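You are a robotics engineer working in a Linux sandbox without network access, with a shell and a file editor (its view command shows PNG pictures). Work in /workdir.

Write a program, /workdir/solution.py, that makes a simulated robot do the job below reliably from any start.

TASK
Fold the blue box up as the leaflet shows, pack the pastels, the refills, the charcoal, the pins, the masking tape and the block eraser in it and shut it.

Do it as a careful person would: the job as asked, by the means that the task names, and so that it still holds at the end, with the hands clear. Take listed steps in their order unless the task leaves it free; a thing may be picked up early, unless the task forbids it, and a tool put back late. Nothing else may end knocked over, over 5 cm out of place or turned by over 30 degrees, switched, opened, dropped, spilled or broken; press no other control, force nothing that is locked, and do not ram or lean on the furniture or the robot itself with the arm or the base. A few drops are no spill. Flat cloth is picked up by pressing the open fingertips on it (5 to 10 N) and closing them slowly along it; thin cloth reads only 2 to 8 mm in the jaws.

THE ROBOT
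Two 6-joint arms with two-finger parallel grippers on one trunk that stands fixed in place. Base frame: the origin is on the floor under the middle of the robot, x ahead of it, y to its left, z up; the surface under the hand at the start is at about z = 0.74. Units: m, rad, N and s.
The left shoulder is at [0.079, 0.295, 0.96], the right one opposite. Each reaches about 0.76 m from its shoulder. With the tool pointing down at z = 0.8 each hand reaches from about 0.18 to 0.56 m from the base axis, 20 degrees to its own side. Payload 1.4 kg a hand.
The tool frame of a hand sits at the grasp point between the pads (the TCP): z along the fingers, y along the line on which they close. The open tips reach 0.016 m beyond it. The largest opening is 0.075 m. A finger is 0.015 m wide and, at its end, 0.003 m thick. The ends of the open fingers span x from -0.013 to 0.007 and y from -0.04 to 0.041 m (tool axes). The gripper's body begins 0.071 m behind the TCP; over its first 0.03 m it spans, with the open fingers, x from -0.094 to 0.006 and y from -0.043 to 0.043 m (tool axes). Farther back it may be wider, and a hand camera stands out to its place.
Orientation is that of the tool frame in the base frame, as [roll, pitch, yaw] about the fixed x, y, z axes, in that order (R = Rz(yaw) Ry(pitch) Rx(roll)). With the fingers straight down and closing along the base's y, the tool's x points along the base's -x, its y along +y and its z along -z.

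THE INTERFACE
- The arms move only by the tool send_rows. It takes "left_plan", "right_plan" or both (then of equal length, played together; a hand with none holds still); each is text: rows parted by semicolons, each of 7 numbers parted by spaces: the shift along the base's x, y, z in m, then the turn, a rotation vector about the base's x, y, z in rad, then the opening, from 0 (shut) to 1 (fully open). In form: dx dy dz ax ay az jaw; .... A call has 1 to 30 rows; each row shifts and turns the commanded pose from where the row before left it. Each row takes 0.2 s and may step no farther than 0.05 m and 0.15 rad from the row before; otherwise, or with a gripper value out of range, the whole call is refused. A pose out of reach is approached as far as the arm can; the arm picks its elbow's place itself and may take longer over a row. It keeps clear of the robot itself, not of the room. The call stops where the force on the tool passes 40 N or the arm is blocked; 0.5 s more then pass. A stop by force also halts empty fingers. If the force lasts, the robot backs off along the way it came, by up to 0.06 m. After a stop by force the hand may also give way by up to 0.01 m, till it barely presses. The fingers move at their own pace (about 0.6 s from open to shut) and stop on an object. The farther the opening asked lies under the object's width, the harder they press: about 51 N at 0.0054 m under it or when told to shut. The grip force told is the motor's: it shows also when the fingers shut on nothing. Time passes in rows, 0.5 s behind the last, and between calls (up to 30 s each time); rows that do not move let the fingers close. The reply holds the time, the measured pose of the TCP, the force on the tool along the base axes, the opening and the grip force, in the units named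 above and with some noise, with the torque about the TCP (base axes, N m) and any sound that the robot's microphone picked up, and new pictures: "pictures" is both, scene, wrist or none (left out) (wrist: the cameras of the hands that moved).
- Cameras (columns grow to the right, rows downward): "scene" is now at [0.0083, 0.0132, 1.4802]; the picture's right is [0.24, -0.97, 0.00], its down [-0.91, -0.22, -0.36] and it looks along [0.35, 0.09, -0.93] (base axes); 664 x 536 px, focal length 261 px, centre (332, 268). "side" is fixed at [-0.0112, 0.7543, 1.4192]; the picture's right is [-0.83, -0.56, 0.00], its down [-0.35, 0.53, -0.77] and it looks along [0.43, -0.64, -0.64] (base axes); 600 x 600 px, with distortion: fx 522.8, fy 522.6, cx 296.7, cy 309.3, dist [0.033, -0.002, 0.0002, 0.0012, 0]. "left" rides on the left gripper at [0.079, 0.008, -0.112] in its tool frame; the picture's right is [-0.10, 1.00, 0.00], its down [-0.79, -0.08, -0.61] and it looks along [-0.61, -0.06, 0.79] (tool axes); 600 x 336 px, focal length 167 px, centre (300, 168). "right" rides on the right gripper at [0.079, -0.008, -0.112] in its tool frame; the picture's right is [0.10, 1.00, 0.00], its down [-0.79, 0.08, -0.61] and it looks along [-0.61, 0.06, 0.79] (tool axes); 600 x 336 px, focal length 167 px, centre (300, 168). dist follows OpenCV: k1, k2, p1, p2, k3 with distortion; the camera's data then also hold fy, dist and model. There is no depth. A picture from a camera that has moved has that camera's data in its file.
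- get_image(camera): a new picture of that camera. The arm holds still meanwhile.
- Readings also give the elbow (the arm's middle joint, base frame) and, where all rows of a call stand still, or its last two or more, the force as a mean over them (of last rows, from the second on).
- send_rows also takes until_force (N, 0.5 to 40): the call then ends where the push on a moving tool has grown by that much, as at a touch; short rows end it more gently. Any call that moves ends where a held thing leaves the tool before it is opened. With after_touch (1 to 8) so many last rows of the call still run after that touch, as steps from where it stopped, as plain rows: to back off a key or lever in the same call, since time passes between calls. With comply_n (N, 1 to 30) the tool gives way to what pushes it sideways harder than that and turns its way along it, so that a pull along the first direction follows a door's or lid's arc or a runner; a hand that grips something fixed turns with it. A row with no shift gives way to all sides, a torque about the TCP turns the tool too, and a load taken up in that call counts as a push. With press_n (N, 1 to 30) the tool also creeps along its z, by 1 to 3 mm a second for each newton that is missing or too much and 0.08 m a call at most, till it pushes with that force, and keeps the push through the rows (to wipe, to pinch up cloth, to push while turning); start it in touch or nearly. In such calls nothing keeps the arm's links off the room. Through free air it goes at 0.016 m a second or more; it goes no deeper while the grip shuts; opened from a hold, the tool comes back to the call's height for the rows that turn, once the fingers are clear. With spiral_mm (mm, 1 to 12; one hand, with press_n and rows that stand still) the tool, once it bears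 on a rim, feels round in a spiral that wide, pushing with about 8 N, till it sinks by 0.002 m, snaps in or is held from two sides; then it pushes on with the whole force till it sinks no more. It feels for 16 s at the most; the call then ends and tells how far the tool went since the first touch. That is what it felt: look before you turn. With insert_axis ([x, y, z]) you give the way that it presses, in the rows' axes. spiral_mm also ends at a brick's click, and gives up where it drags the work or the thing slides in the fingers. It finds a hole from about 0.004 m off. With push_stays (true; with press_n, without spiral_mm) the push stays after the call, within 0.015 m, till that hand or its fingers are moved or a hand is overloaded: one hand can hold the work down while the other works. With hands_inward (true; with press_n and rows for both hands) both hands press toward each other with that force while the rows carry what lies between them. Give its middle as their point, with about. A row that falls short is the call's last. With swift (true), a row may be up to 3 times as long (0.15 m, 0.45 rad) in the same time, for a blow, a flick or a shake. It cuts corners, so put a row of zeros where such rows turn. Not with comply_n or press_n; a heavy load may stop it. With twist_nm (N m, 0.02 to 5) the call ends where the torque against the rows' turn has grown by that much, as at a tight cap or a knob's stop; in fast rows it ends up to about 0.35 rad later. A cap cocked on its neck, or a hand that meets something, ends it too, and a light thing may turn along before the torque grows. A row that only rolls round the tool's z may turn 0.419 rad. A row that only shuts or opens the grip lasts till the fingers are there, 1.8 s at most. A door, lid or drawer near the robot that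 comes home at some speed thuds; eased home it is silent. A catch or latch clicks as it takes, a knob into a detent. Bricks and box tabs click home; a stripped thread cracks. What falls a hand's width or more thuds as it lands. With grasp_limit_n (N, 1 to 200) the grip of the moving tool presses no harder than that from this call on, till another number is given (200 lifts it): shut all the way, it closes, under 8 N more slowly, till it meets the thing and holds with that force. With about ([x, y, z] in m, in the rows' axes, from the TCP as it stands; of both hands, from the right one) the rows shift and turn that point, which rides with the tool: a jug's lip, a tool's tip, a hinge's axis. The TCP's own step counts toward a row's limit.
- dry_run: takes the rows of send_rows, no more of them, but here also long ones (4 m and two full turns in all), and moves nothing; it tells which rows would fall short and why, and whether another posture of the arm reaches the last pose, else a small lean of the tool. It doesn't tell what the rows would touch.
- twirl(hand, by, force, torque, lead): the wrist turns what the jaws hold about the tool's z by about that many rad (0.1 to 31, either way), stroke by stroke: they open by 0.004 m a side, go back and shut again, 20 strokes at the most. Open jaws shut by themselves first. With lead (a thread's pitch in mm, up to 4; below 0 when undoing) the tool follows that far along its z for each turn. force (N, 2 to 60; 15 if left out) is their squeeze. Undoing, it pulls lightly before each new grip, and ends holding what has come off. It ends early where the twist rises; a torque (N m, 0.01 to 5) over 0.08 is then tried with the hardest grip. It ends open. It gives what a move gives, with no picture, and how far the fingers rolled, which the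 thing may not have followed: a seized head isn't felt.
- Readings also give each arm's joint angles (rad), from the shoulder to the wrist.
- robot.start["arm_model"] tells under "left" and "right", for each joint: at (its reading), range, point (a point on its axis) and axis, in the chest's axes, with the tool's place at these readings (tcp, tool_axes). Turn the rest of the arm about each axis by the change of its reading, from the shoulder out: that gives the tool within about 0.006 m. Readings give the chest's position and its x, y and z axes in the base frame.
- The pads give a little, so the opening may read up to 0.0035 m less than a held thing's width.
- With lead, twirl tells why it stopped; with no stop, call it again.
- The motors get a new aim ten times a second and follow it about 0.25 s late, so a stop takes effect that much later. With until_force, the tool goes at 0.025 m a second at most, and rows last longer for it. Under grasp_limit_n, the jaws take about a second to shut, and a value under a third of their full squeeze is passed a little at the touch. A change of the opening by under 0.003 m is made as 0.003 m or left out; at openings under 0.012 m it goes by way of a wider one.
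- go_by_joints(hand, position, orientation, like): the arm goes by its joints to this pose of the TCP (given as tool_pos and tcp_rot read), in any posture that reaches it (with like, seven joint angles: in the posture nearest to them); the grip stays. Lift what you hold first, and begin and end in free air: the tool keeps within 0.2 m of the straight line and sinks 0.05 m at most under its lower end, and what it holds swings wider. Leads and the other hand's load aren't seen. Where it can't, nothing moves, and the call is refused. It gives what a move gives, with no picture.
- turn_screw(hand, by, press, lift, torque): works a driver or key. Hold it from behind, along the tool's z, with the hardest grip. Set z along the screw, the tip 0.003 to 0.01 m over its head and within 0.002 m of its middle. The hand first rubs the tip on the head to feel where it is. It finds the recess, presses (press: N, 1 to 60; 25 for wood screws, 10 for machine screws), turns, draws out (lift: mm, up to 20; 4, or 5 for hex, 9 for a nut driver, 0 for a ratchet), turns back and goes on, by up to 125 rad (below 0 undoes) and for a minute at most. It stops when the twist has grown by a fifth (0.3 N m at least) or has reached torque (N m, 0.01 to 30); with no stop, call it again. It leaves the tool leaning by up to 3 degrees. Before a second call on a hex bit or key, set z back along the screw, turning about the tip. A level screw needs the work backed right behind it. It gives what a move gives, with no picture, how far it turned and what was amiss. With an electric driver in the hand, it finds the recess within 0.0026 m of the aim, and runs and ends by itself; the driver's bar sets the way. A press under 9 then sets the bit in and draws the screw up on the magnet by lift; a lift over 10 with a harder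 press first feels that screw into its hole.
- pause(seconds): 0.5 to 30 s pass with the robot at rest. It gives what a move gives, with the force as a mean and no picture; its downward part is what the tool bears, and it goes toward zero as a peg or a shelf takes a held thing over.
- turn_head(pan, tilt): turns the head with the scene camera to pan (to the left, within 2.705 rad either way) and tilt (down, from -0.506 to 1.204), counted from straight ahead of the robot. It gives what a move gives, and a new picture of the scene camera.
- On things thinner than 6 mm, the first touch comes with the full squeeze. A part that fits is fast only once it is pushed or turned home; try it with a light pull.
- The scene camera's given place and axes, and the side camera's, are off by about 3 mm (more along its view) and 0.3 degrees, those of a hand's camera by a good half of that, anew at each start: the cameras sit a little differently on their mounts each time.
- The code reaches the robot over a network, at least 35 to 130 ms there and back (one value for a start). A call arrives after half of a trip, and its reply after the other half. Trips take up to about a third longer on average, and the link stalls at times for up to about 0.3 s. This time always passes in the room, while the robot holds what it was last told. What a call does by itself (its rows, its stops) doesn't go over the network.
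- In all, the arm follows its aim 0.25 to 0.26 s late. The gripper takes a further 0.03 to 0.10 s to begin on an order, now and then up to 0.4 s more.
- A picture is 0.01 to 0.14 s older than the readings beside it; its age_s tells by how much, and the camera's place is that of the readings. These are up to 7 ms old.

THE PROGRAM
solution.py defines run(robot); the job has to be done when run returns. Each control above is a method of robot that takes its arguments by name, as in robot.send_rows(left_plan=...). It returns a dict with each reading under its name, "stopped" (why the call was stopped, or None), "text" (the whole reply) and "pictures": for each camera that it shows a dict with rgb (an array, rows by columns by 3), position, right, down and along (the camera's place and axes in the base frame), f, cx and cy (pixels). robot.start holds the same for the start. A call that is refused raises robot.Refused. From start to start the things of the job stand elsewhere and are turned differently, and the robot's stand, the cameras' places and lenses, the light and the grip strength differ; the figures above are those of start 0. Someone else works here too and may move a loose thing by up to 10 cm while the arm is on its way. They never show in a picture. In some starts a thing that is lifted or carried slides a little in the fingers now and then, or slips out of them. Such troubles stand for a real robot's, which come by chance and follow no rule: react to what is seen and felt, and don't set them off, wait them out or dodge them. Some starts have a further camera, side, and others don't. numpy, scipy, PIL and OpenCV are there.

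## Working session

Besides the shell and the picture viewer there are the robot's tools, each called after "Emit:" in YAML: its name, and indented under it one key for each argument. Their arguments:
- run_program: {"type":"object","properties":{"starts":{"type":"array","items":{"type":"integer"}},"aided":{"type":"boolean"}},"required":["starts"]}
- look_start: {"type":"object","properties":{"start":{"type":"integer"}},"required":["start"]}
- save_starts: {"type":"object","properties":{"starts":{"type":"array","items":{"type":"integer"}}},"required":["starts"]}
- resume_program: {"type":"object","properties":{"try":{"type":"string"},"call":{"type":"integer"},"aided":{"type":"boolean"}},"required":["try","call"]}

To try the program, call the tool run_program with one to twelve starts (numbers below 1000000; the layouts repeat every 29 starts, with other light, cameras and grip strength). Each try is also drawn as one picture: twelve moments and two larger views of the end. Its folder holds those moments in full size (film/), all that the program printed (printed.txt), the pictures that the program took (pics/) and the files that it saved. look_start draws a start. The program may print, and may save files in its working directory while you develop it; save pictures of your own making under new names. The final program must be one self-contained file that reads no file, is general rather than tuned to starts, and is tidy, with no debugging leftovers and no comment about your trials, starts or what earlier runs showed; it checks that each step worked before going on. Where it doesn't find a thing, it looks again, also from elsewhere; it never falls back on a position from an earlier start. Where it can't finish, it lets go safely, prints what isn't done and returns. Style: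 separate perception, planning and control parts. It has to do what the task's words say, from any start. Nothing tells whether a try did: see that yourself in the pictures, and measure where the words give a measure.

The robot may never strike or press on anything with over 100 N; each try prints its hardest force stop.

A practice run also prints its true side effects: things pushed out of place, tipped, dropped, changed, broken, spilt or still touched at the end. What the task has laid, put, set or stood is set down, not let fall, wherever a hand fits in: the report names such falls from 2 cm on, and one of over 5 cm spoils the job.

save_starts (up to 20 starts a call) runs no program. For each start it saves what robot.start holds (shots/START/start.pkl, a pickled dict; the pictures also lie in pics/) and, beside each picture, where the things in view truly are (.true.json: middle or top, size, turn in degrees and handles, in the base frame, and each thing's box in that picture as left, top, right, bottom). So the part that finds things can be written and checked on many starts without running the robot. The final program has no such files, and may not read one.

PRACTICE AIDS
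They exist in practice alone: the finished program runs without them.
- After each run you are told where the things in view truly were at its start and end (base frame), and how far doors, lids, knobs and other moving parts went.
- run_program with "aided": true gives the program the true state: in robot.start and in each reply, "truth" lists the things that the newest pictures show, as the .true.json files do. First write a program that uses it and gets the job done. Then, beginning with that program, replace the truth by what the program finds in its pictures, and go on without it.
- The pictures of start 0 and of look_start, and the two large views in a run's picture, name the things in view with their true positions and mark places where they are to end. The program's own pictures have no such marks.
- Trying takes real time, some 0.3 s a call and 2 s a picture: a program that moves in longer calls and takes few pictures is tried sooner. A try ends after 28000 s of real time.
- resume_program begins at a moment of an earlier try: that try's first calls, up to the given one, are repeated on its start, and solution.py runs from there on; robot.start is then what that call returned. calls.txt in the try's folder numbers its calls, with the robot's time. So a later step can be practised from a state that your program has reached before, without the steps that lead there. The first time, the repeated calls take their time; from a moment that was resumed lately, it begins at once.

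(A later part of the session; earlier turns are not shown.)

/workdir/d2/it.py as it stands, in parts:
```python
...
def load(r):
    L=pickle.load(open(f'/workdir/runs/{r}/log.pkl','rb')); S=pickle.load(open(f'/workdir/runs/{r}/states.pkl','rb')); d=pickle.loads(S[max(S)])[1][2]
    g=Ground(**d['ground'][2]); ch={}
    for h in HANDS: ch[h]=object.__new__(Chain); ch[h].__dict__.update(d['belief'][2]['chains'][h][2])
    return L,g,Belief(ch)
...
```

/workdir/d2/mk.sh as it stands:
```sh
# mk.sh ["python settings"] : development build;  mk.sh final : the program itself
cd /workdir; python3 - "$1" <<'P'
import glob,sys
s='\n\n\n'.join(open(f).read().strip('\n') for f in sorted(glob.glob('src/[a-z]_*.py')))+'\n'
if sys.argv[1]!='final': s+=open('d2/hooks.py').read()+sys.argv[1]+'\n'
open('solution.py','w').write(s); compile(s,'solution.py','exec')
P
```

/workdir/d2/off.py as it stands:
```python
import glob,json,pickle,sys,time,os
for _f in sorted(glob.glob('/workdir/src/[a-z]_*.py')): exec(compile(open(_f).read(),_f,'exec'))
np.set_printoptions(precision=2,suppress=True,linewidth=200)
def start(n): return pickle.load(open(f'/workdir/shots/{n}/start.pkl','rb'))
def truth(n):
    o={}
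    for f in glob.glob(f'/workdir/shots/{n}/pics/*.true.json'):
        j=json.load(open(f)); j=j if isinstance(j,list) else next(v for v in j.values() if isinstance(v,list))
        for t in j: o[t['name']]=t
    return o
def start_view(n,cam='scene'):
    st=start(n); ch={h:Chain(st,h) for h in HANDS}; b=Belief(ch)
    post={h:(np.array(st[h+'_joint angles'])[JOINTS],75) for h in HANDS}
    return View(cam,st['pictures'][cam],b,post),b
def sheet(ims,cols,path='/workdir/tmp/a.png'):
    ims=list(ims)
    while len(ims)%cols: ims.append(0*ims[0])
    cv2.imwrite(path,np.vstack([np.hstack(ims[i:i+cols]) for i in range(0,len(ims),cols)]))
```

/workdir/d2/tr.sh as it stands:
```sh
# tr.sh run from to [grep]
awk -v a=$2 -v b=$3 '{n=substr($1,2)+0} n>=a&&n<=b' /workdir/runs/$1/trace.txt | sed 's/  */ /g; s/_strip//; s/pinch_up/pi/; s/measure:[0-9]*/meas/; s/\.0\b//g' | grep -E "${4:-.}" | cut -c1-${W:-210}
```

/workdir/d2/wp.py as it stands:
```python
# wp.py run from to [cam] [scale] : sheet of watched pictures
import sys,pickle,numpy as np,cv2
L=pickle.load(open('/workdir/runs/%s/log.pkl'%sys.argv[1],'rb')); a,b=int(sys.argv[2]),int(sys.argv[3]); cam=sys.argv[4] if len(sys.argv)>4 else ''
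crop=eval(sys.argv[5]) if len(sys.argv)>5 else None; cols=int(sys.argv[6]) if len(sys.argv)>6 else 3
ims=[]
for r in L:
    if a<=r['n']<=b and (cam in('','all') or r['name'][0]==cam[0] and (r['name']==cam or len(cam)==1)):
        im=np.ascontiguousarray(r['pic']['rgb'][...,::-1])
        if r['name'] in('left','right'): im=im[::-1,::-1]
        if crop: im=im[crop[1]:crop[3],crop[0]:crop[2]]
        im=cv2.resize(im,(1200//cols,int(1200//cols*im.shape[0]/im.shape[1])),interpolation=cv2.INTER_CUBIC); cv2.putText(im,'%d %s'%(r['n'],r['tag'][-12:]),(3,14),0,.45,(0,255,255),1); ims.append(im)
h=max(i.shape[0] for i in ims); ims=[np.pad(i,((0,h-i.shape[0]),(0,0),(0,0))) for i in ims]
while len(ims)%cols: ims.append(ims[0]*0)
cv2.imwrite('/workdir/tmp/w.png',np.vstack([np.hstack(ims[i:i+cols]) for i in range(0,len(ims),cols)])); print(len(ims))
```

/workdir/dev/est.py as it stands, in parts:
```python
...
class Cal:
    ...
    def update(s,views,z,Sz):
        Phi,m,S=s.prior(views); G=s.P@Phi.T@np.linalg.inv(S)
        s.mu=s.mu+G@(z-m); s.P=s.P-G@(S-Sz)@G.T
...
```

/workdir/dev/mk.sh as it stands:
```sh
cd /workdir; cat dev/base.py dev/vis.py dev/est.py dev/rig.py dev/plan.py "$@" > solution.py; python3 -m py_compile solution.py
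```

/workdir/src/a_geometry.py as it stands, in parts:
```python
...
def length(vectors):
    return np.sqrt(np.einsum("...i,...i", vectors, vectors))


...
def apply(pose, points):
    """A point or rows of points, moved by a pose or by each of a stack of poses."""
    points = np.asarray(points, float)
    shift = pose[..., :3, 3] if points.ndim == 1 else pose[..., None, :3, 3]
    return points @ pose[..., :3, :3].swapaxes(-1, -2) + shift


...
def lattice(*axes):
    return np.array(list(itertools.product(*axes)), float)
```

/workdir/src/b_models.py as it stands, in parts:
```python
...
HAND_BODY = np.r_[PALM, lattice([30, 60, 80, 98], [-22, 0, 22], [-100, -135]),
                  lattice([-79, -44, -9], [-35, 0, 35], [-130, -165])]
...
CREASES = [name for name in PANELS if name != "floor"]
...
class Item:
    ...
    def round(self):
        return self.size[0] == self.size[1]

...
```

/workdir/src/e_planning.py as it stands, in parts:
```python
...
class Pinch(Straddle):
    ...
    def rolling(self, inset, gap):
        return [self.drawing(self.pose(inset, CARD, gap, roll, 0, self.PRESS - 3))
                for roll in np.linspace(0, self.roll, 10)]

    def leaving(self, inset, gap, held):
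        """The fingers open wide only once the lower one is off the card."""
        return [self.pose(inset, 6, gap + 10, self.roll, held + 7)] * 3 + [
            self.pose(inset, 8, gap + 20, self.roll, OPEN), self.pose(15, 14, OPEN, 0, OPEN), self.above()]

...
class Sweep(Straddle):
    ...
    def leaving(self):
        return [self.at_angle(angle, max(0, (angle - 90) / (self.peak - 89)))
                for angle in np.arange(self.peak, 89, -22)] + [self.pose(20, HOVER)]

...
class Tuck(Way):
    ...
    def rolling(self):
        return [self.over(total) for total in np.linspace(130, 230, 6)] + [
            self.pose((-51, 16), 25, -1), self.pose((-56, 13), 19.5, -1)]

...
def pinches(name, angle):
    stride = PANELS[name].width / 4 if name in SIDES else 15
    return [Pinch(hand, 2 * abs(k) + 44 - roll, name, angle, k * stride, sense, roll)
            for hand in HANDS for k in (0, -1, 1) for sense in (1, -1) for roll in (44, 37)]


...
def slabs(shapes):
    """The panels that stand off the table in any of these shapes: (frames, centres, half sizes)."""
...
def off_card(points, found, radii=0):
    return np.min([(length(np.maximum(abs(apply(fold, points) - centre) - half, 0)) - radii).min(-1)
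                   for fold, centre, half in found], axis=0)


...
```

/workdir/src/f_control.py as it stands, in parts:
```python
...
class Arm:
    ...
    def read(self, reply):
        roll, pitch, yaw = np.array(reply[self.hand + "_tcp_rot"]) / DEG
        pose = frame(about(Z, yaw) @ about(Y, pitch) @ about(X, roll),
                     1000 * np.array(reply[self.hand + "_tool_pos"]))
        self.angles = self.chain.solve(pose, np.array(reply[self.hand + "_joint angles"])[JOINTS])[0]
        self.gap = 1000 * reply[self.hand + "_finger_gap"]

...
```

```bash
cd /workdir; export OMP_NUM_THREADS=1; python3 - <<'P'
exec(open('/workdir/d2/off.py').read())
A={n:0 for n in CREASES}; A.update({'near':89,'far':89,'front':90,'top':80,'inner':99,'near front ear':90,'far front ear':90,'near back ear':90,'far back ear':90})
dense=lattice(np.linspace(-94,6,21),np.linspace(-43,43,9),[-71,-86,-101])
for name,extra in (('flap',{'near wing':89,'far wing':89}),('far wing',{'near wing':89}),('near wing',{}),('near wing',{'flap':70}),('far wing',{'flap':70,'near wing':89})):
    a={**A,**extra}; f=slabs([a]); print(name,extra)
    for w in pinches(name,0):
        if w.hand!='left' or w.roll!=44: continue
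        P=[w.rolling(7,w.span+7)[-1]]+w.leaving(7,w.span+7,w.span)[2:5]
        print('  off %3d sense %2d'%(w.offset,w.sense),[round(float(off_card(apply(p.pose,dense),f)),1) for p in P],[round(float(off_card(apply(p.pose,HAND_BODY),f)),1) for p in P])
for r in ('089_start70','089_start77','089_start71'):
    L=pickle.load(open(f'runs/{r}/log.pkl','rb')); print(r); last={}
    for x in L:
        for nm in ('refills','pastels'):
            t=x['truth'].get(nm)
            if t and x['n']<440:
                p=np.array(t['centre'][:2])*1e3
                if nm in last and length(p-last[nm][0])>2: print('  ',nm,last[nm][1],'->',x['n'],x['tag'],(p-last[nm][0]).round())
                last[nm]=(p,x['n'])
P
```

```text
flap {'near wing': 89, 'far wing': 89}
  off   0 sense  1 [13.3, 20.0, 25.5, 61.1] [13.3, 20.0, 25.5, 61.1]
  off   0 sense -1 [13.3, 20.0, 25.5, 61.1] [13.3, 20.0, 25.5, 61.1]
  off -15 sense  1 [18.1, 23.4, 28.2, 62.3] [18.1, 23.4, 28.2, 62.3]
  off -15 sense -1 [13.3, 20.0, 25.5, 61.1] [13.5, 20.1, 25.5, 61.1]
  off  15 sense  1 [13.3, 20.0, 25.5, 61.1] [13.5, 20.1, 25.5, 61.1]
  off  15 sense -1 [18.1, 23.4, 28.2, 62.3] [18.1, 23.4, 28.2, 62.3]
far wing {'near wing': 89}
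  off   0 sense  1 [46.2, 47.6, 48.8, 65.1] [46.2, 48.5, 48.8, 65.1]
  off   0 sense -1 [51.1, 57.8, 63.3, 98.7] [51.1, 57.8, 63.3, 88.7]
  off -15 sense  1 [59.0, 60.0, 61.0, 74.7] [59.0, 60.8, 61.0, 74.7]
  off -15 sense -1 [51.1, 57.8, 63.3, 98.7] [51.1, 57.8, 63.3, 95.4]
  off  15 sense  1 [35.4, 37.1, 38.6, 57.7] [35.4, 38.3, 38.7, 57.7]
  off  15 sense -1 [51.1, 57.8, 63.3, 98.7] [51.1, 57.8, 63.3, 84.2]
near wing {}
  off   0 sense  1 [51.1, 57.8, 63.3, 98.7] [51.1, 57.8, 63.3, 88.7]
  off   0 sense -1 [46.2, 47.6, 48.8, 65.1] [46.2, 48.5, 48.8, 65.1]
  off -15 sense  1 [51.1, 57.8, 63.3, 98.7] [51.1, 57.8, 63.3, 84.2]
  off -15 sense -1 [35.4, 37.1, 38.6, 57.7] [35.4, 38.3, 38.7, 57.7]
  off  15 sense  1 [51.1, 57.8, 63.3, 98.7] [51.1, 57.8, 63.3, 95.4]
  off  15 sense -1 [59.0, 60.0, 61.0, 74.7] [59.0, 60.8, 61.0, 74.7]
near wing {'flap': 70}
  off   0 sense  1 [16.1, 22.8, 28.2, 63.6] [17.2, 23.5, 28.8, 63.9]
  off   0 sense -1 [46.2, 47.6, 48.8, 65.1] [46.2, 48.5, 48.8, 65.1]
  off -15 sense  1 [16.1, 22.8, 28.2, 63.6] [18.4, 24.4, 29.6, 64.3]
  off -15 sense -1 [35.4, 37.1, 38.6, 57.7] [35.4, 38.3, 38.7, 57.7]
  off  15 sense  1 [16.1, 22.8, 28.2, 63.6] [16.1, 22.8, 28.2, 63.6]
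  off  15 sense -1 [49.6, 52.2, 54.8, 74.7] [49.6, 52.2, 54.8, 74.7]
far wing {'flap': 70, 'near wing': 89}
  off   0 sense  1 [46.2, 47.6, 48.8, 65.1] [46.2, 48.5, 48.8, 65.1]
  off   0 sense -1 [16.1, 22.8, 28.2, 63.6] [17.2, 23.5, 28.8, 63.9]
  off -15 sense  1 [49.6, 52.2, 54.8, 74.7] [49.6, 52.2, 54.8, 74.7]
  off -15 sense -1 [16.1, 22.8, 28.2, 63.6] [16.1, 22.8, 28.2, 63.6]
  off  15 sense  1 [35.4, 37.1, 38.6, 57.7] [35.4, 38.3, 38.7, 57.7]
  off  15 sense -1 [16.1, 22.8, 28.2, 63.6] [18.4, 24.4, 29.6, 64.3]
089_start70
   refills 28 -> 33 drag:2428 [-9. -9.]
   refills 33 -> 38 drag:2428 [-15. -13.]
   refills 38 -> 43 drag:2428 [-3. -2.]
   pastels 154 -> 161 slide:2443 [-1.  7.]
089_start77
089_start71
   pastels 139 -> 149 measure:2321 [0. 8.]
   pastels 249 -> 258 measure:2321 [ 4. 14.]
```

```bash
cd /workdir; bash d2/mk.sh "RESUME=('089_start77',435); WATCH=('pinch_up',); CAMS=('scene','left'); FINE=3; UNTIL=10; STEPS[10]=('x',lambda c:attempt(c,{'flap':(0,48,8)},pinch_up,'flap'))" && python3 -c "import solution" && echo ok
```

```text
ok
```

Emit:
resume_program:
  try: "089_start77"
  call: 435
  aided: true

```text
start 77: the program ran to its end; ended at 1013 s after 41 calls; force stops 0; side effects: none; picture: runs/092_start77/film.png
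truly, at the start (base frame, m): blue box middle [0.486, 0.036, 0.741], turned 4.0 degrees; pastels middle [0.467, 0.422, 0.753], turned -89.0 degrees; blue box inside top [0.486, 0.037, 0.743], turned 4.0 degrees; refills middle [0.438, -0.275, 0.753], turned -70.0 degrees; charcoal middle [0.552, 0.418, 0.753], turned -99.0 degrees; pins middle [0.519, -0.251, 0.753], turned -80.0 degrees; masking tape middle [0.637, 0.414, 0.754], turned -90.0 degrees; block eraser middle [0.601, -0.227, 0.753], turned -71.0 degrees; blue box left back ear middle [0.36, 0.124, 0.741], turned to 0.0 degrees (shut 90.0, open 0.0); blue box left lid wing middle [0.364, 0.221, 0.741], turned to 0.0 degrees (shut 90.0, open 0.0); blue box left front ear middle [0.373, -0.072, 0.741], turned to -0.0 degrees (shut 90.0, open 0.0); blue box left side middle [0.366, 0.027, 0.741], turned to 0.0 degrees (shut 90.0, open 0.0); blue box back wall middle [0.48, 0.133, 0.741], turned to -0.0 degrees (shut 90.0, open 0.0); blue box lid middle [0.473, 0.226, 0.741], turned to 0.0 degrees (shut 90.0, open 0.0); blue box lid flap middle [0.467, 0.313, 0.741], turned to 0.0 degrees (shut 90.0, open 0.0); blue box front wall middle [0.493, -0.062, 0.741], turned to -0.0 degrees (shut 90.0, open 0.0)
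truly, at the end (base frame, m): blue box middle [0.398, -0.04, 0.742], turned -2.0 degrees; pastels middle [0.467, 0.422, 0.753], turned -89.0 degrees; blue box inside top [0.398, -0.038, 0.743], turned -2.0 degrees; refills middle [0.438, -0.275, 0.753], turned -70.0 degrees; charcoal middle [0.552, 0.418, 0.753], turned -99.0 degrees; pins middle [0.519, -0.251, 0.753], turned -80.0 degrees; masking tape middle [0.637, 0.414, 0.754], turned -90.0 degrees; block eraser middle [0.601, -0.227, 0.753], turned -71.0 degrees; blue box lid flap middle [0.406, 0.237, 0.748], turned to 19.0 degrees (shut 90.0, open 0.0); blue box left lid wing middle [0.311, 0.156, 0.759], turned to 89.2 degrees (shut 90.0, open 0.0); felt pad middle [0.552, 0.418, 0.742], turned -93.0 degrees; cork pad middle [0.519, -0.251, 0.742], turned -74.0 degrees; blue box left front ear middle [0.328, -0.109, 0.766], turned to 89.6 degrees (shut 90.0, open 0.0); blue box lid middle [0.403, 0.15, 0.742], turned to -0.0 degrees (shut 90.0, open 0.0); blue box wall top middle [0.396, -0.111, 0.789], turned to 83.0 degrees (shut 90.0, open 0.0); blue box front wall middle [0.396, -0.114, 0.765], turned to 89.4 degrees (shut 90.0, open 0.0)
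truly, parts that move: blue box left back ear turns from 90 (shut) to 0 (open) degrees: 0 at the start, -27.8 to 156.4 on the way, 89.8 at the end; blue box left lid wing turns from 90 (shut) to 0 (open) degrees: 0 at the start, 0 to 153.6 on the way, 89.2 at the end; blue box left front ear turns from 90 (shut) to 0 (open) degrees: -0 at the start, -27.4 to 145.3 on the way, 89.6 at the end; blue box left side turns from 90 (shut) to 0 (open) degrees: 0 at the start, 0 to 148 on the way, 88.8 at the end; blue box back wall turns from 90 (shut) to 0 (open) degrees: -0 at the start, -0.3 to 2.7 on the way, -0 at the end; blue box lid turns from 90 (shut) to 0 (open) degrees: 0 at the start, -0.2 to 0.8 on the way, -0 at the end; blue box lid flap turns from 90 (shut) to 0 (open) degrees: 0 at the start, 0 to 45.7 on the way, 19 at the end; blue box front wall turns from 90 (shut) to 0 (open) degrees: -0 at the start, -0.2 to 90.5 on the way, 89.4 at the end
| 10@435 pi:19 | END@475 t=1013 cpu=1
```

```bash
cd /workdir; W=220 bash d2/tr.sh 092_start77 435 500 | sed 's/ [a-z][a-z][a-z] [0-9]*,[-0-9]*,[0-9]* y[-0-9]* t[0-9]*//g' | head -50;  python3 d2/wp.py 092_start77 435 500 scene "(200,140,450,330)" 5
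```

```text
#435 STEP 10 x
#435 Pinch flap room 20 hand=left cost=0 offset=0 sense=1 roll=44 
#437 see pi:2491 l 212/218 box 396,-30,-2 (err -3.7,0.3,0.3) 
#440 pi:2492 |l 2,304,6 2,250,9.2 g54.3 F-2,-0,1 |box 400,-30,742 y-2 t0 nbe=90 nw=89 fbe=90 fw=86
#443 pi:2492 |l 2,306,6.3 2,252,9.3 g54.3 F-1,-1,-1 |box 400,-30,742 y-2 t0 
#446 pi:2493 |l -0,307,-1.7 0,253,1.2 g54.1 F-3,-2,12 |box 400,-30,742 y-2 t0 
#446 touch pi:2493 l -0.7 -> -0.2 mount [1. 0.9 0.1] F 12
#449 pi:2494 |l -0,308,-1.7 0,254,0.9 g53.8 F-2,-1,19 |box 400,-30,742 y-2 t0 
#452 pi:2495 |l -1,296,-1.9 -0,252,0.7 g43.4 F-1,7,20 |box 400,-27,742 y-2 t0 
#455 pi:2495 |l -0,296,-1.6 -0,252,1 g43.4 F-3,7,18 |box 400,-28,742 y-2 t0 
#458 pi:2497 |l -0,288,6.4 -1,246,0.9 g42.9 F-0,7,20 |box 396,-33,742 y-2 t0 fla=14
#461 pi:2497 |l -0,283,16.3 -0,244,0.9 g41.6 F-1,9,19 |box 396,-35,742 y-2 t0 fla=30
#464 pi:2497 |l -2,274,21.9 -1,246,0.9 g35.4 F5,5,19 |box 397,-39,742 y-2 t0 fla=41
#467 pi:2497 |l -3,271,23.6 -2,245,0.6 g35.1 F2,8,19 |box 398,-40,742 y-2 t0 fla=46 fw=84
#470 pi:2498 |l -2,285,38.4 -2,255,9.6 g42.1 F5,-5,-3 |box 398,-40,742 y-2 t0 fla=19
#473 pi:2498 |l 3,324,69.9 3,249,70.4 g74.9 F0,-1,-3 |box 398,-40,742 y-2 t0 
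#475 see meas l 196/198 box 392,-38,-2 (err -5.7,2.4,0.2) fla=19/19 s1.00
#475 => @435 pi ('flap',) box 392,-38,-2 (err -5.7,2.4,0.2) fla=19/19
15
```

View /workdir/tmp/w.png

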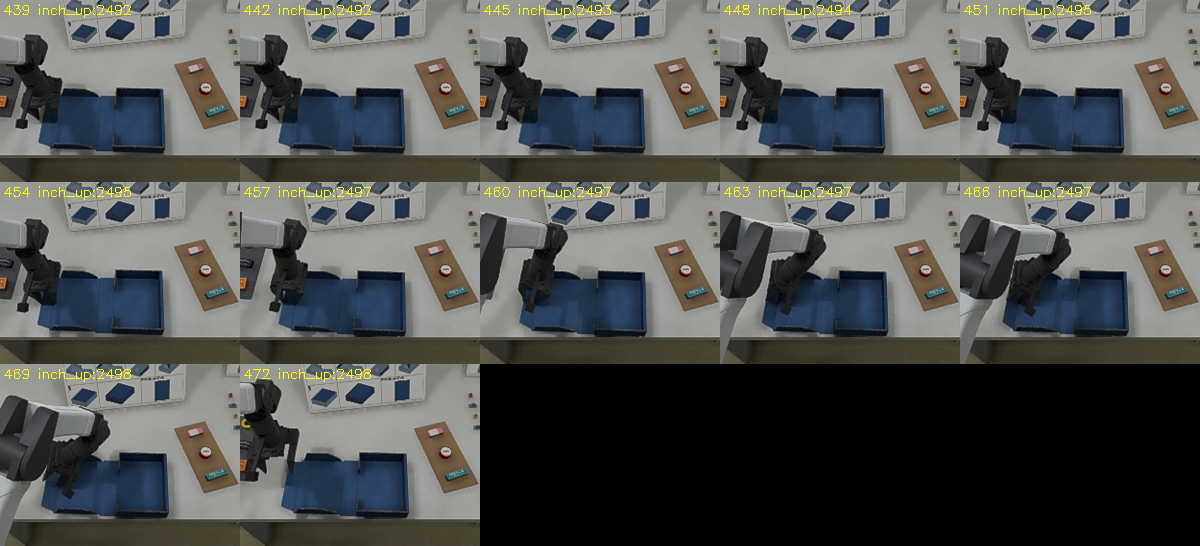

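```bash
cd /workdir; sed -n 260,478p src/c_perception.py; sed -n 554,590p src/c_perception.py
```

```text
    height, width = np.array(camera.shape) * fine
    blue, nearness = np.zeros((2, height, width), np.float32)

    def paint(corners, normal, value):
        if corners[:, 2].min() < 15:
            corners = cut_off(corners, 15)
        if len(corners) < 3:
            return
        pixels = (camera.flatten(corners) + 0.5) * fine - 0.5
        left, top = np.maximum(pixels.min(0).astype(int), 0)
        right, bottom = np.minimum(pixels.max(0).astype(int) + 2, (width, height))
        if right <= left or bottom <= top:
            return
        mask = np.zeros((bottom - top, right - left), np.uint8)
        cv2.fillPoly(mask, [np.round((pixels - (left, top)) * 16).astype(np.int32)], 1, shift=4)
        plane = (normal / (normal @ corners[0])).astype(np.float32)
        across, down = [(((np.arange(a, b) + 0.5) / fine - 0.5 - c) / camera.focal).astype(np.float32)
                        for a, b, c in zip((left, top), (right, bottom), camera.centre)]
        near = np.minimum(plane[0] * across + (plane[1] * down + plane[2])[:, None],
                          np.float32(1 / corners[:, 2].min()))
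        front = (mask > 0) & (near > nearness[top:bottom, left:right])
        np.copyto(nearness[top:bottom, left:right], near, where=front)
        np.copyto(blue[top:bottom, left:right], np.float32(value), where=front)

    to_camera = invert(camera.pose) @ box.pose
    for name, fold in panel_frames(box.angles).items():
        pose = to_camera @ fold
        normal = pose[:3, 2]
        under = apply(pose, [(*corner, 0) for corner in PANELS[name].outline])
        over = under + CARD * normal
        if normal @ under[0] > 0:
            paint(under, normal, 1)
        if normal @ over[0] < 0:
            paint(over, normal, 1)
        for k, (start, end, cut) in enumerate(EDGES[name]):
            outward = pose[:3, :2] @ [end[1] - start[1], start[0] - end[0]]
            if outward @ under[k] < 0:
                following = (k + 1) % len(under)
                paint(np.array([under[k], under[following], over[following], over[k]]),
                      outward, not cut)
    size = camera.shape[::-1]
    return (cv2.resize(blue, size, interpolation=cv2.INTER_AREA),
            cv2.resize(nearness, size, interpolation=cv2.INTER_NEAREST))


def cut_off(corners, depth):
    """The part of a polygon that lies deeper than this."""
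    kept = []
    for a, b in zip(corners, np.roll(corners, -1, 0)):
        if a[2] >= depth:
            kept.append(a)
        if (a[2] >= depth) != (b[2] >= depth):
            kept.append(a + (b - a) * (depth - a[2]) / (b[2] - a[2]))
    return np.array(kept)


@dataclass
class Marks:
    """Edge points that should show in a view, each with the profile of blue across it."""
    index: np.ndarray
    pixel: np.ndarray
    normal: np.ndarray
    profile: np.ndarray


def profiles(image, pixel, normal, reach):
    """Three parallel cuts across each edge point, in steps of half a pixel."""
    steps = np.arange(-reach, reach + 0.1, 0.5)[:, None]
    along = normal[:, ::-1] * [1, -1]
    return np.array([sample(image, (pixel + side * along)[:, None] + steps * normal[:, None])
                     for side in (-1.5, 0, 1.5)])


def mark_places(box, index):
    frames = np.array([box.pose @ fold for fold in panel_frames(box.angles).values()])
    frames = frames[MARK_PANEL[index]]
    return (np.einsum("nij,nj->ni", frames[:, :3, :3], MARK_PLACE[index]) + frames[:, :3, 3],
            np.einsum("nij,nj->ni", frames[:, :3, :3], MARK_WAY[index]))


def visible_marks(camera, free, box, without=()):
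    blue, nearness = render(camera, box)
    index = np.flatnonzero(~CARRIED[:, [CREASES.index(name) for name in without]].any(1)[MARK_PANEL])
    place, way = mark_places(box, index)
    depth = apply(invert(camera.pose), place)[:, 2]
    pixel = camera.pixels(place)
    along = camera.pixels(place + way) - pixel
    stride = np.linalg.norm(along, axis=1)
    normal = along[:, ::-1] * [1, -1] / (stride[:, None] + 1e-9)
    cuts = profiles(blur(blue, 0.7), pixel, normal, 4)
    profile = cuts.mean(0)
    slope = np.diff(profile, axis=1) ** 2
    good = ((depth > 40) & (stride * depth > 0.25 * camera.focal)
            & (sample(nearness, pixel[:, None])[:, 0] * (depth - 6) < 1)
            & (profiles(free, pixel, normal, 4).min((0, 2)) > 0.9)
            & (np.ptp(profile, axis=1) > 0.3)
            & (abs(cuts[0] - cuts[2]).max(1) < 0.5 * np.ptp(profile, axis=1))
            & (slope[:, 3:-3].sum(1) > 0.6 * slope.sum(1)))
    return Marks(index[good], pixel[good], normal[good], profile[good])


def match_marks(view, marks, reach):
    """How far along its normal each mark's profile is found, and whether it is."""
    seen = profiles(view.blue, marks.pixel, marks.normal, reach + 4).mean(0)
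    windows = np.lib.stride_tricks.sliding_window_view(seen, marks.profile.shape[1], axis=1)
    wanted = marks.profile - marks.profile.mean(1, keepdims=True)
    level = windows.mean(2)
    product = np.einsum("nsk,nk->ns", windows, wanted) / wanted.shape[1]
    likeness = product / (wanted.std(1)[:, None] * windows.std(2) + 1e-6)
    shifts = np.arange(-reach, reach + 0.1, 0.5)
    usable = ((likeness > 0.75) & (product > 0.35 * wanted.var(1)[:, None])
              & (abs(level - marks.profile.mean(1, keepdims=True)) < 0.35))
    score = np.where(usable, likeness - 0.15 * (shifts / reach) ** 2, -1)
    best, rows = score[:, 1:-1].argmax(1) + 1, np.arange(len(seen))
    before, peak, after = (likeness[rows, best + k] for k in (-1, 0, 1))
    fine = np.clip((after - before) / (2 * np.maximum(2 * peak - before - after, 1e-3)), -1, 1)
    return shifts[best] + 0.5 * fine, score[rows, best] > 0


def mark_slopes(camera, box, index, normal):
    """Pixels that marks move along their normals: per mm of their places, per value of the box."""
    place = mark_places(box, index)[0]
    local = apply(invert(camera.pose), place)
    scale = camera.focal / local[:, 2:]
    by_place = scale * np.c_[normal, -(normal * local[:, :2]).sum(1) / local[:, 2]]
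    by_place = by_place @ camera.pose[:3, :3].T
    frames = panel_frames(box.angles)
    hinges = np.array([apply(box.pose @ frames[n], [*PANELS[n].hinge, CARD / 2]) for n in CREASES])
    axes = np.array([(box.pose @ frames[n])[:3, :3] @ PANELS[n].axis for n in CREASES])
    by_fold = np.einsum("nkj,nj->nk", np.cross(axes, place[:, None] - hinges), by_place)
    by_yaw = np.cross(place - box.pose[:3, 3], by_place)[:, 2]
    return place, by_place, np.c_[by_place[:, :2], by_yaw * DEG,
                                  by_fold * CARRIED[MARK_PANEL[index]] * DEG]


@dataclass
class Fit:
    """The twists of the views' cameras followed by the values of the box, and their support."""
    values: np.ndarray
    cover: np.ndarray = None
    panel: np.ndarray = None        # of each mark that should show: its panel's number
    found: np.ndarray = None        # and whether it was found in its place

    @property
    def box(self):
        return as_box(self.values[-3 - len(CREASES):])

    def support(self, name=None):
        """The share of the edges that were found: of all, or of those a crease carries."""
        chosen = self.found if name is None else self.found[CARRIED[self.panel, CREASES.index(name)]]
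        return chosen.sum() / max(len(chosen), 8 if name else 40)

    @property
    def refuted(self):
        return len(self.found) >= 60 and self.support() < 0.5


def fit_box(views, mean, cover, start, reaches, without=()):
    """Move cameras and box, against a Gaussian prior, till the box's edges lie on those seen.

    Bright surroundings eat into the blue by part of a pixel: one more unknown for each view.
    """
    count, size = len(views), len(mean)
    stiffness = np.zeros((size + count, size + count))
    stiffness[:size, :size], stiffness[size:, size:] = np.linalg.inv(cover), np.eye(count) / 0.3 ** 2
    mean, values = np.r_[mean, [0.4] * count], np.r_[start, [0.4] * count]
    for reach in reaches:
        targets = []
        for k, view in enumerate(views):
            marks = visible_marks(view.moved(values[6 * k:6 * k + 6]), view.free,
                                  Fit(values[:size]).box, without)
            span = reach if view.name in HANDS else max(2, reach // 2)
            if len(marks.index):
                targets.append((k, marks, span, *match_marks(view, marks, span)))
        for _ in range(4):
            normal, pull, panel, found = stiffness.copy(), stiffness @ (mean - values), [], []
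            box = Fit(values[:size]).box
            for k, marks, span, shift, matched in targets:
                twist = values[6 * k:6 * k + 6]
                camera = views[k].moved(twist)
                place, by_place, by_box = mark_slopes(camera, box, marks.index, marks.normal)
                slopes = np.zeros((len(place), size + count))
                slopes[:, 6 * k:6 * k + 6] = -np.c_[
                    by_place, np.cross(place - views[k].pivot - twist[:3], by_place)]
                slopes[:, 6 * count:size] = by_box
                slopes[:, size + k] = marks.profile[:, -1] - marks.profile[:, 0]
                error = (shift + ((marks.pixel - camera.pixels(place)) * marks.normal).sum(1)
                         - slopes[:, size + k] * values[size + k])
                weight = matched / (1 + (error / max(span / 5, 0.6)) ** 2) / 0.6 ** 2
                normal += slopes.T @ (slopes * weight[:, None])
                pull += slopes.T @ (weight * error)
                panel += MARK_PANEL[marks.index].tolist()
                found += (matched & (abs(error) < 1.3)).tolist()
            values = values + np.linalg.solve(normal, pull)
    return Fit(values[:size], np.linalg.inv(normal)[:size, :size],
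               np.array(panel, int), np.array(found, bool))


def likeliest_angles(views, fit, ranges):
    """Of the creases' angles within these (low, high, step), those that look most like the views."""
    cameras = [view.moved(fit.values[6 * k:6 * k + 6]) for k, view in enumerate(views)]

    def best_of(candidates, sigma):
        seen = [blur(view.blue, sigma) for view in views]

        def mismatch(angles):
            box = fit.box.folded(angles)
            return sum(((blur(render(camera, box, 1)[0], sigma + 0.2) - blue) ** 2 * view.free).sum()
                       for camera, view, blue in zip(cameras, views, seen))

        return min(candidates, key=mismatch)

    grid = itertools.product(*(np.arange(low, high + 1, step) for low, high, step in ranges.values()))
    best = best_of([dict(zip(ranges, angles)) for angles in grid], 1.5 * len(ranges))
    for name, (_, _, step) in ranges.items():
        best = best_of([{**best, name: best[name] + step * k / 3} for k in range(-2, 3)], 1.2)
    return best


@dataclass
class Ground:
    """Where the box may lie."""
    edge: float             # x of the table's near edge
    limit: float            # x up to which the blank lay, so that nothing stands in the way
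    distance: np.ndarray    # on the map: how far it is to the next other thing

    def room(self, points):
        rows = np.rint((points[..., 0] - MAP_X[0]) / MAP_STEP).astype(int)
        columns = np.rint((points[..., 1] - MAP_Y[0]) / MAP_STEP).astype(int)
        return self.distance[rows.clip(0, len(MAP_X) - 1), columns.clip(0, len(MAP_Y) - 1)]

    def level(self, point):
        """The height at which a thing lies: on a pad, or else on the box or the table."""
        return TABLE + (5 if self.room(point) < 0 else 2)


def signed_distance(taken):
    outside, inside = (cv2.distanceTransform(mask, cv2.DIST_L2, 5) for mask in (1 - taken, taken))
    return MAP_STEP * (outside - inside + taken - 0.5)


def survey_ground(view, box):
    colour = from_above(view.colour, view.camera, MAP_X, MAP_Y, TABLE + 2)
    card = from_above(render(view.camera, box, 1)[0], view.camera, MAP_X, MAP_Y, TABLE + 2) > 0.2
    card = cv2.dilate(card.astype(np.uint8), np.ones((5, 5), np.uint8))
    bare = (colour.min(2) > 0.55) & (np.ptp(colour, axis=2) < 0.2 * colour.max(2))
    taken = cv2.morphologyEx((~bare & (card == 0)).astype(np.uint8), cv2.MORPH_OPEN, np.ones((3, 3)))
    ahead = abs(MAP_Y - box.y) < 300
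    bright = cv2.erode((bare & (colour.min(2) > 0.72)).astype(np.uint8), np.ones((3, 3)))
    edge = np.percentile(MAP_X[bright[:, ahead].argmax(0)], 30) - MAP_STEP
    taken[MAP_X < edge + 12] = 0
    return Ground(edge, box.corners()[:, 0].max(), signed_distance(taken))
```

```bash
cd /workdir; for s in 69 70 71 74 75 76 77 78; do echo "== $s"; W=130 bash d2/tr.sh 089_start$s 0 900 'HEARD|=>.*(tuck|press|crack)|STOP|SHORT' | sed 's/box [-0-9,]* (err[^)]*)//; s/![a-z]*=[-0-9/]*//g'; done
```

```text
== 69
#212 STOP crack:2535 stopped in row 18 (right hand): the held thing left the tool; the commanded pose is now the measured
#224 => @198 crack ()  fro=40/41 top=66/51 inn=15/32
#235 STOP tuck:2562 stopped in row 16 (right hand): the held thing left the tool; the commanded pose is now the measured
#249 => @224 tuck ()  fro=55/52 top=25/51 inn=90/63
#277 => @249 crack ()  fro=47/40 top=77/42 inn=12/52
#292 STOP crack:2537 stopped in row 3 (right hand): the held thing left the tool; the commanded pose is now the measured 
#303 => @277 crack ()  fro=48/42 top=8/56 inn=58/16
#331 HEARD click, click
#342 => @303 tuck ()  fro=88/90 top=82/79 inn=98/100  
== 70
#303 STOP crack:2535 stopped in row 18 (right hand): the held thing left the tool; the commanded pose is now the measured
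#304 STOP crack:2537 stopped in row 5 (right hand): the held thing left the tool; the commanded pose is now the measured 
#315 => @287 crack ()  fro=44/44 top=54/50 inn=21/25
#331 HEARD click, click
#340 => @315 tuck ()  fro=90/90 top=81/80 inn=104/99 
== 71
#274 STOP crack:2535 stopped in row 18 (right hand): the held thing left the tool; the commanded pose is now the measured
#286 => @258 crack ()  fro=40/40 top=56/57 inn=28/26
#304 HEARD click, click
#313 => @286 tuck ()  fro=90/90 top=113/81 inn=40/98  
== 74
#255 STOP crack:2535 stopped in row 18 (right hand): the held thing left the tool; the commanded pose is now the measured
#270 => @240 crack ()  fro=45/39 top=13/60 inn=71/28
#286 HEARD click, click
#295 => @270 tuck ()  fro=94/90 top=82/80 inn=98/99 
== 75
#239 STOP crack:2537 stopped in row 2 (right hand): the held thing left the tool; the commanded pose is now the measured 
#254 => @216 crack ()  fro=36/38 top=79/59 inn=7/25
#273 HEARD click, click
#282 => @254 tuck ()  fro=89/90 top=103/81 inn=74/98  
== 76
#66 SHORT meas [('right hand out of reach, approached as far as the arm can', 'row 18 (row 18: joint 4 at its end (1 is at the sho
#327 STOP crack:2537 stopped in row 3 (right hand): the held thing left the tool; the commanded pose is now the measured 
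#338 => @311 crack ()  fro=40/40 top=57/57 inn=24/24
#356 HEARD click, click
#364 => @338 tuck ()  fro=93/90 top=104/81 inn=62/98
== 77
#312 STOP crack:2537 stopped in row 2 (right hand): the held thing left the tool; the commanded pose is now the measured 
#324 => @288 crack ()  fro=42/42 top=42/51 inn=40/28 
#335 STOP tuck:2562 stopped in row 17 (right hand): the held thing left the tool; the commanded pose is now the measured
#351 => @324 tuck ()  fro=90/90 top=84/78 inn=106/101  
#356 HEARD click, click
#360 => @351 press_wall_top (0,)  fro=90/89 
== 78
#252 STOP crack:2537 stopped in row 2 (right hand): the held thing left the tool; the commanded pose is now the measured 
#264 => @228 crack ()  fro=44/43 top=49/50 inn=28/26
#281 HEARD click, click
#290 => @264 tuck ()  fro=90/90 top=70/79 inn=50/100 
```

```bash
cd /workdir; sed -n 205,345p src/e_planning.py
```

```text
STRIP_FOOT = np.array([PANELS["front"].hinge[1], CARD / 2])


def is_raised(strip):
    return strip[0] > 12 or sum(strip) > 55


def strip_point(angles, beyond):
    """(v, z) on the middle plane of the front strip, beyond the inner wall's crease or before it."""
    front, top, inner = (direction(180 - total) for total in np.cumsum(angles))
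    return (STRIP_FOOT + PANELS["front"].depth * front
            + (PANELS["top"].depth + min(beyond, 0)) * top + max(beyond, 0) * inner)


@dataclass
class Crack(Way):
    """Takes up the front strip and bends its two close creases, one after the other.

    Card goes on bending where it has once given way.  So the jaws hold the inner crease
    straight, with their tips at the upper one, while that one is bent.
    """
    angles: tuple
    tilt: float
    OFFSET, WEDGE, LOOSE, HELD = -15, 43, 25, 16
    UPRIGHT, LEANING, FLATTENED = (82, 0, 0), (58, 35, 0), (76, 0, 12)

    def pose(self, point, slope, gap=0, moment=0, force=(0, 0)):
        """The tip of the outer finger on a point."""
        at = [TIP_CORNER[0] if self.tilt else TIP[0], (CARD - max(gap, CARD)) / 2, TIP[2]]
        turn = about(X, 90 - slope) @ about(Y, -self.tilt) @ DOWN
        return Waypoint(frame(turn, np.r_[self.OFFSET, point] - turn @ at), gap, np.r_[0, force],
                        np.array(at), -moment * X)

    def along(self, angles, beyond, gap=0, moment=None):
        """With a moment in the crease that is bent, and that of the front wall's own crease."""
        spring = np.clip(6 * (angles[0] - 42), -150, 220)
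        push = 0 if moment is None else (spring - moment) / (48 + max(beyond, 0))
        return self.pose(strip_point(angles, beyond), sum(angles), gap, moment or 0,
                         push * direction(90 - angles[0]))

    def bending(self, start, end, beyond, moment):
        count = int(abs(np.subtract(end, start)).max() / 10) + 2
        return [self.along(angles, beyond, 0, moment) for angles in np.linspace(start, end, count)[1:]]

    @property
    def taken(self):
        """The strip's angles when it is first gripped."""
        return (20, 20, 50) if is_raised(self.angles) else (58, 3, 26)

    def approach(self):
        """Two waypoints in free air, then those that bring the inner wall between the fingers."""
        edge = strip_point(self.angles, PANELS["inner"].depth)
        if is_raised(self.angles):
            outside = min(edge[0], strip_point(self.angles, 0)[0]) - 15
            return [self.pose((outside, z), 90, OPEN) for z in (edge[1] + 30, edge[1] + 10, 42)] + [
                self.along(self.taken, self.HELD, 20, -100)]
        under = min(16, (edge[1] - 5.5) / sin(self.WEDGE))
        tip = edge + under * direction(-self.WEDGE)
        return [self.pose(tip + shift, self.WEDGE, self.LOOSE) for shift in ((-25, 50), (-14, 1), (-2, 0))] + [
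            self.along(angles, beyond, self.LOOSE, -120) for angles, beyond in (
                ((8, 5, 32), 41 - under), ((30, 6, 28), 25), ((55, 5, 25), 20), ((66, 3, 24), 16))] + [
            self.along(self.taken, self.HELD, 14, -60)]

    def regripping(self):
        """The outer finger goes round the kink, and sets the front wall up from below."""
        return [self.pose(point, slope, gap) for point, slope, gap in (
            ((-125, 58), 75, 42), ((-141, 46), 65, 48), ((-138, 11), 52, 48), ((-115, 10), 50, 48))] + [
            self.along((front, 0, 0), -12, gap, moment)
            for front, gap, moment in ((50, 40, 0), (65, 28, -40), (82, 17, -60))]

    @staticmethod
    def beyond(tool):
        """How far the fingertips are beyond the inner crease of the straight strip."""
        return length(apply(tool, TIP)[1:] - STRIP_FOOT) - PANELS["front"].depth - PANELS["top"].depth

    @staticmethod
    def bend(tool):
        """By how much the strip is bent between its foot and the fingers."""
        return heading(apply(tool, TIP)[1:] - STRIP_FOOT) - heading(-tool[1:3, 2])

    def keys(self):
        return self.approach() + self.regripping()[2::2] + [
            self.along((16, 8, 104), self.HELD), self.along((16, 112, 0), -6),
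            self.along((76, 48, 0), -6), self.along((60, 55, 0), 55, 37)]


@dataclass
class Tuck(Way):
    """Rolls the front wall up and its inner wall over, and presses the tabs into the floor."""
    tilt: float
    OFFSET, ROLL = -8, 57

    def pose(self, point, gap, roll, force=(0, 0)):
        """The leading finger on a point."""
        return hand_at(np.r_[self.OFFSET, point], 0, self.tilt, roll, gap, np.r_[0, force], [0, gap / 2, TIP[2]])

    def behind(self, point, push=0):
        """The trailing finger on a point."""
        return self.pose(point + OPEN * direction(self.ROLL), OPEN, self.ROLL, (push, 0))

    def over(self, total):
        """The leading finger on the inner wall, the three creases adding up to a total."""
        push, press = (np.interp(total, [158, 180, 205, 230], values) for values in ([5, 4, 3, 1], [0, -3, -4, -4]))
        point = (-69, 52) + 33 * direction(180 - total) + CARD / 2 * direction(270 - total)
        span = point - (-77, 32)
        roll = np.clip(heading(span), 0, self.ROLL)
        return self.pose(point, span[0] / cos(roll), roll, (push, press))

    def clamp(self, height, press=0):
        return self.pose((-66, height), 9.5, -1, (0, -press)).opened(0)

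    def start(self):
        return self.behind((-140, 14))

    def raising(self):
        return [self.behind(point, push) for point, push in (
            ((-114, 13), 0), ((-99, 23), 2), ((-88, 31), 4), ((-77, 34), 5))]

    def rolling(self):
        return [self.over(total) for total in np.linspace(130, 230, 6)] + [
            self.pose((-51, 16), 25, -1), self.pose((-56, 13), 19.5, -1)]

    def keys(self):
        return [self.start().shifted(0, -10, 50), self.start(), *self.raising(), *self.rolling()[::2],
                self.clamp(86)]


@dataclass
class WallPress(Way):
    """Presses on the top of the front wall with the shut fingers."""
    offset: float
    tilt: float

    def pose(self, height=50, press=0):
        return hand_at([self.offset, -69.5, height], 0, self.tilt, 0, 0, -press * Z)

    def keys(self):
        return [self.pose(HOVER + 20), self.pose()]


@dataclass
```

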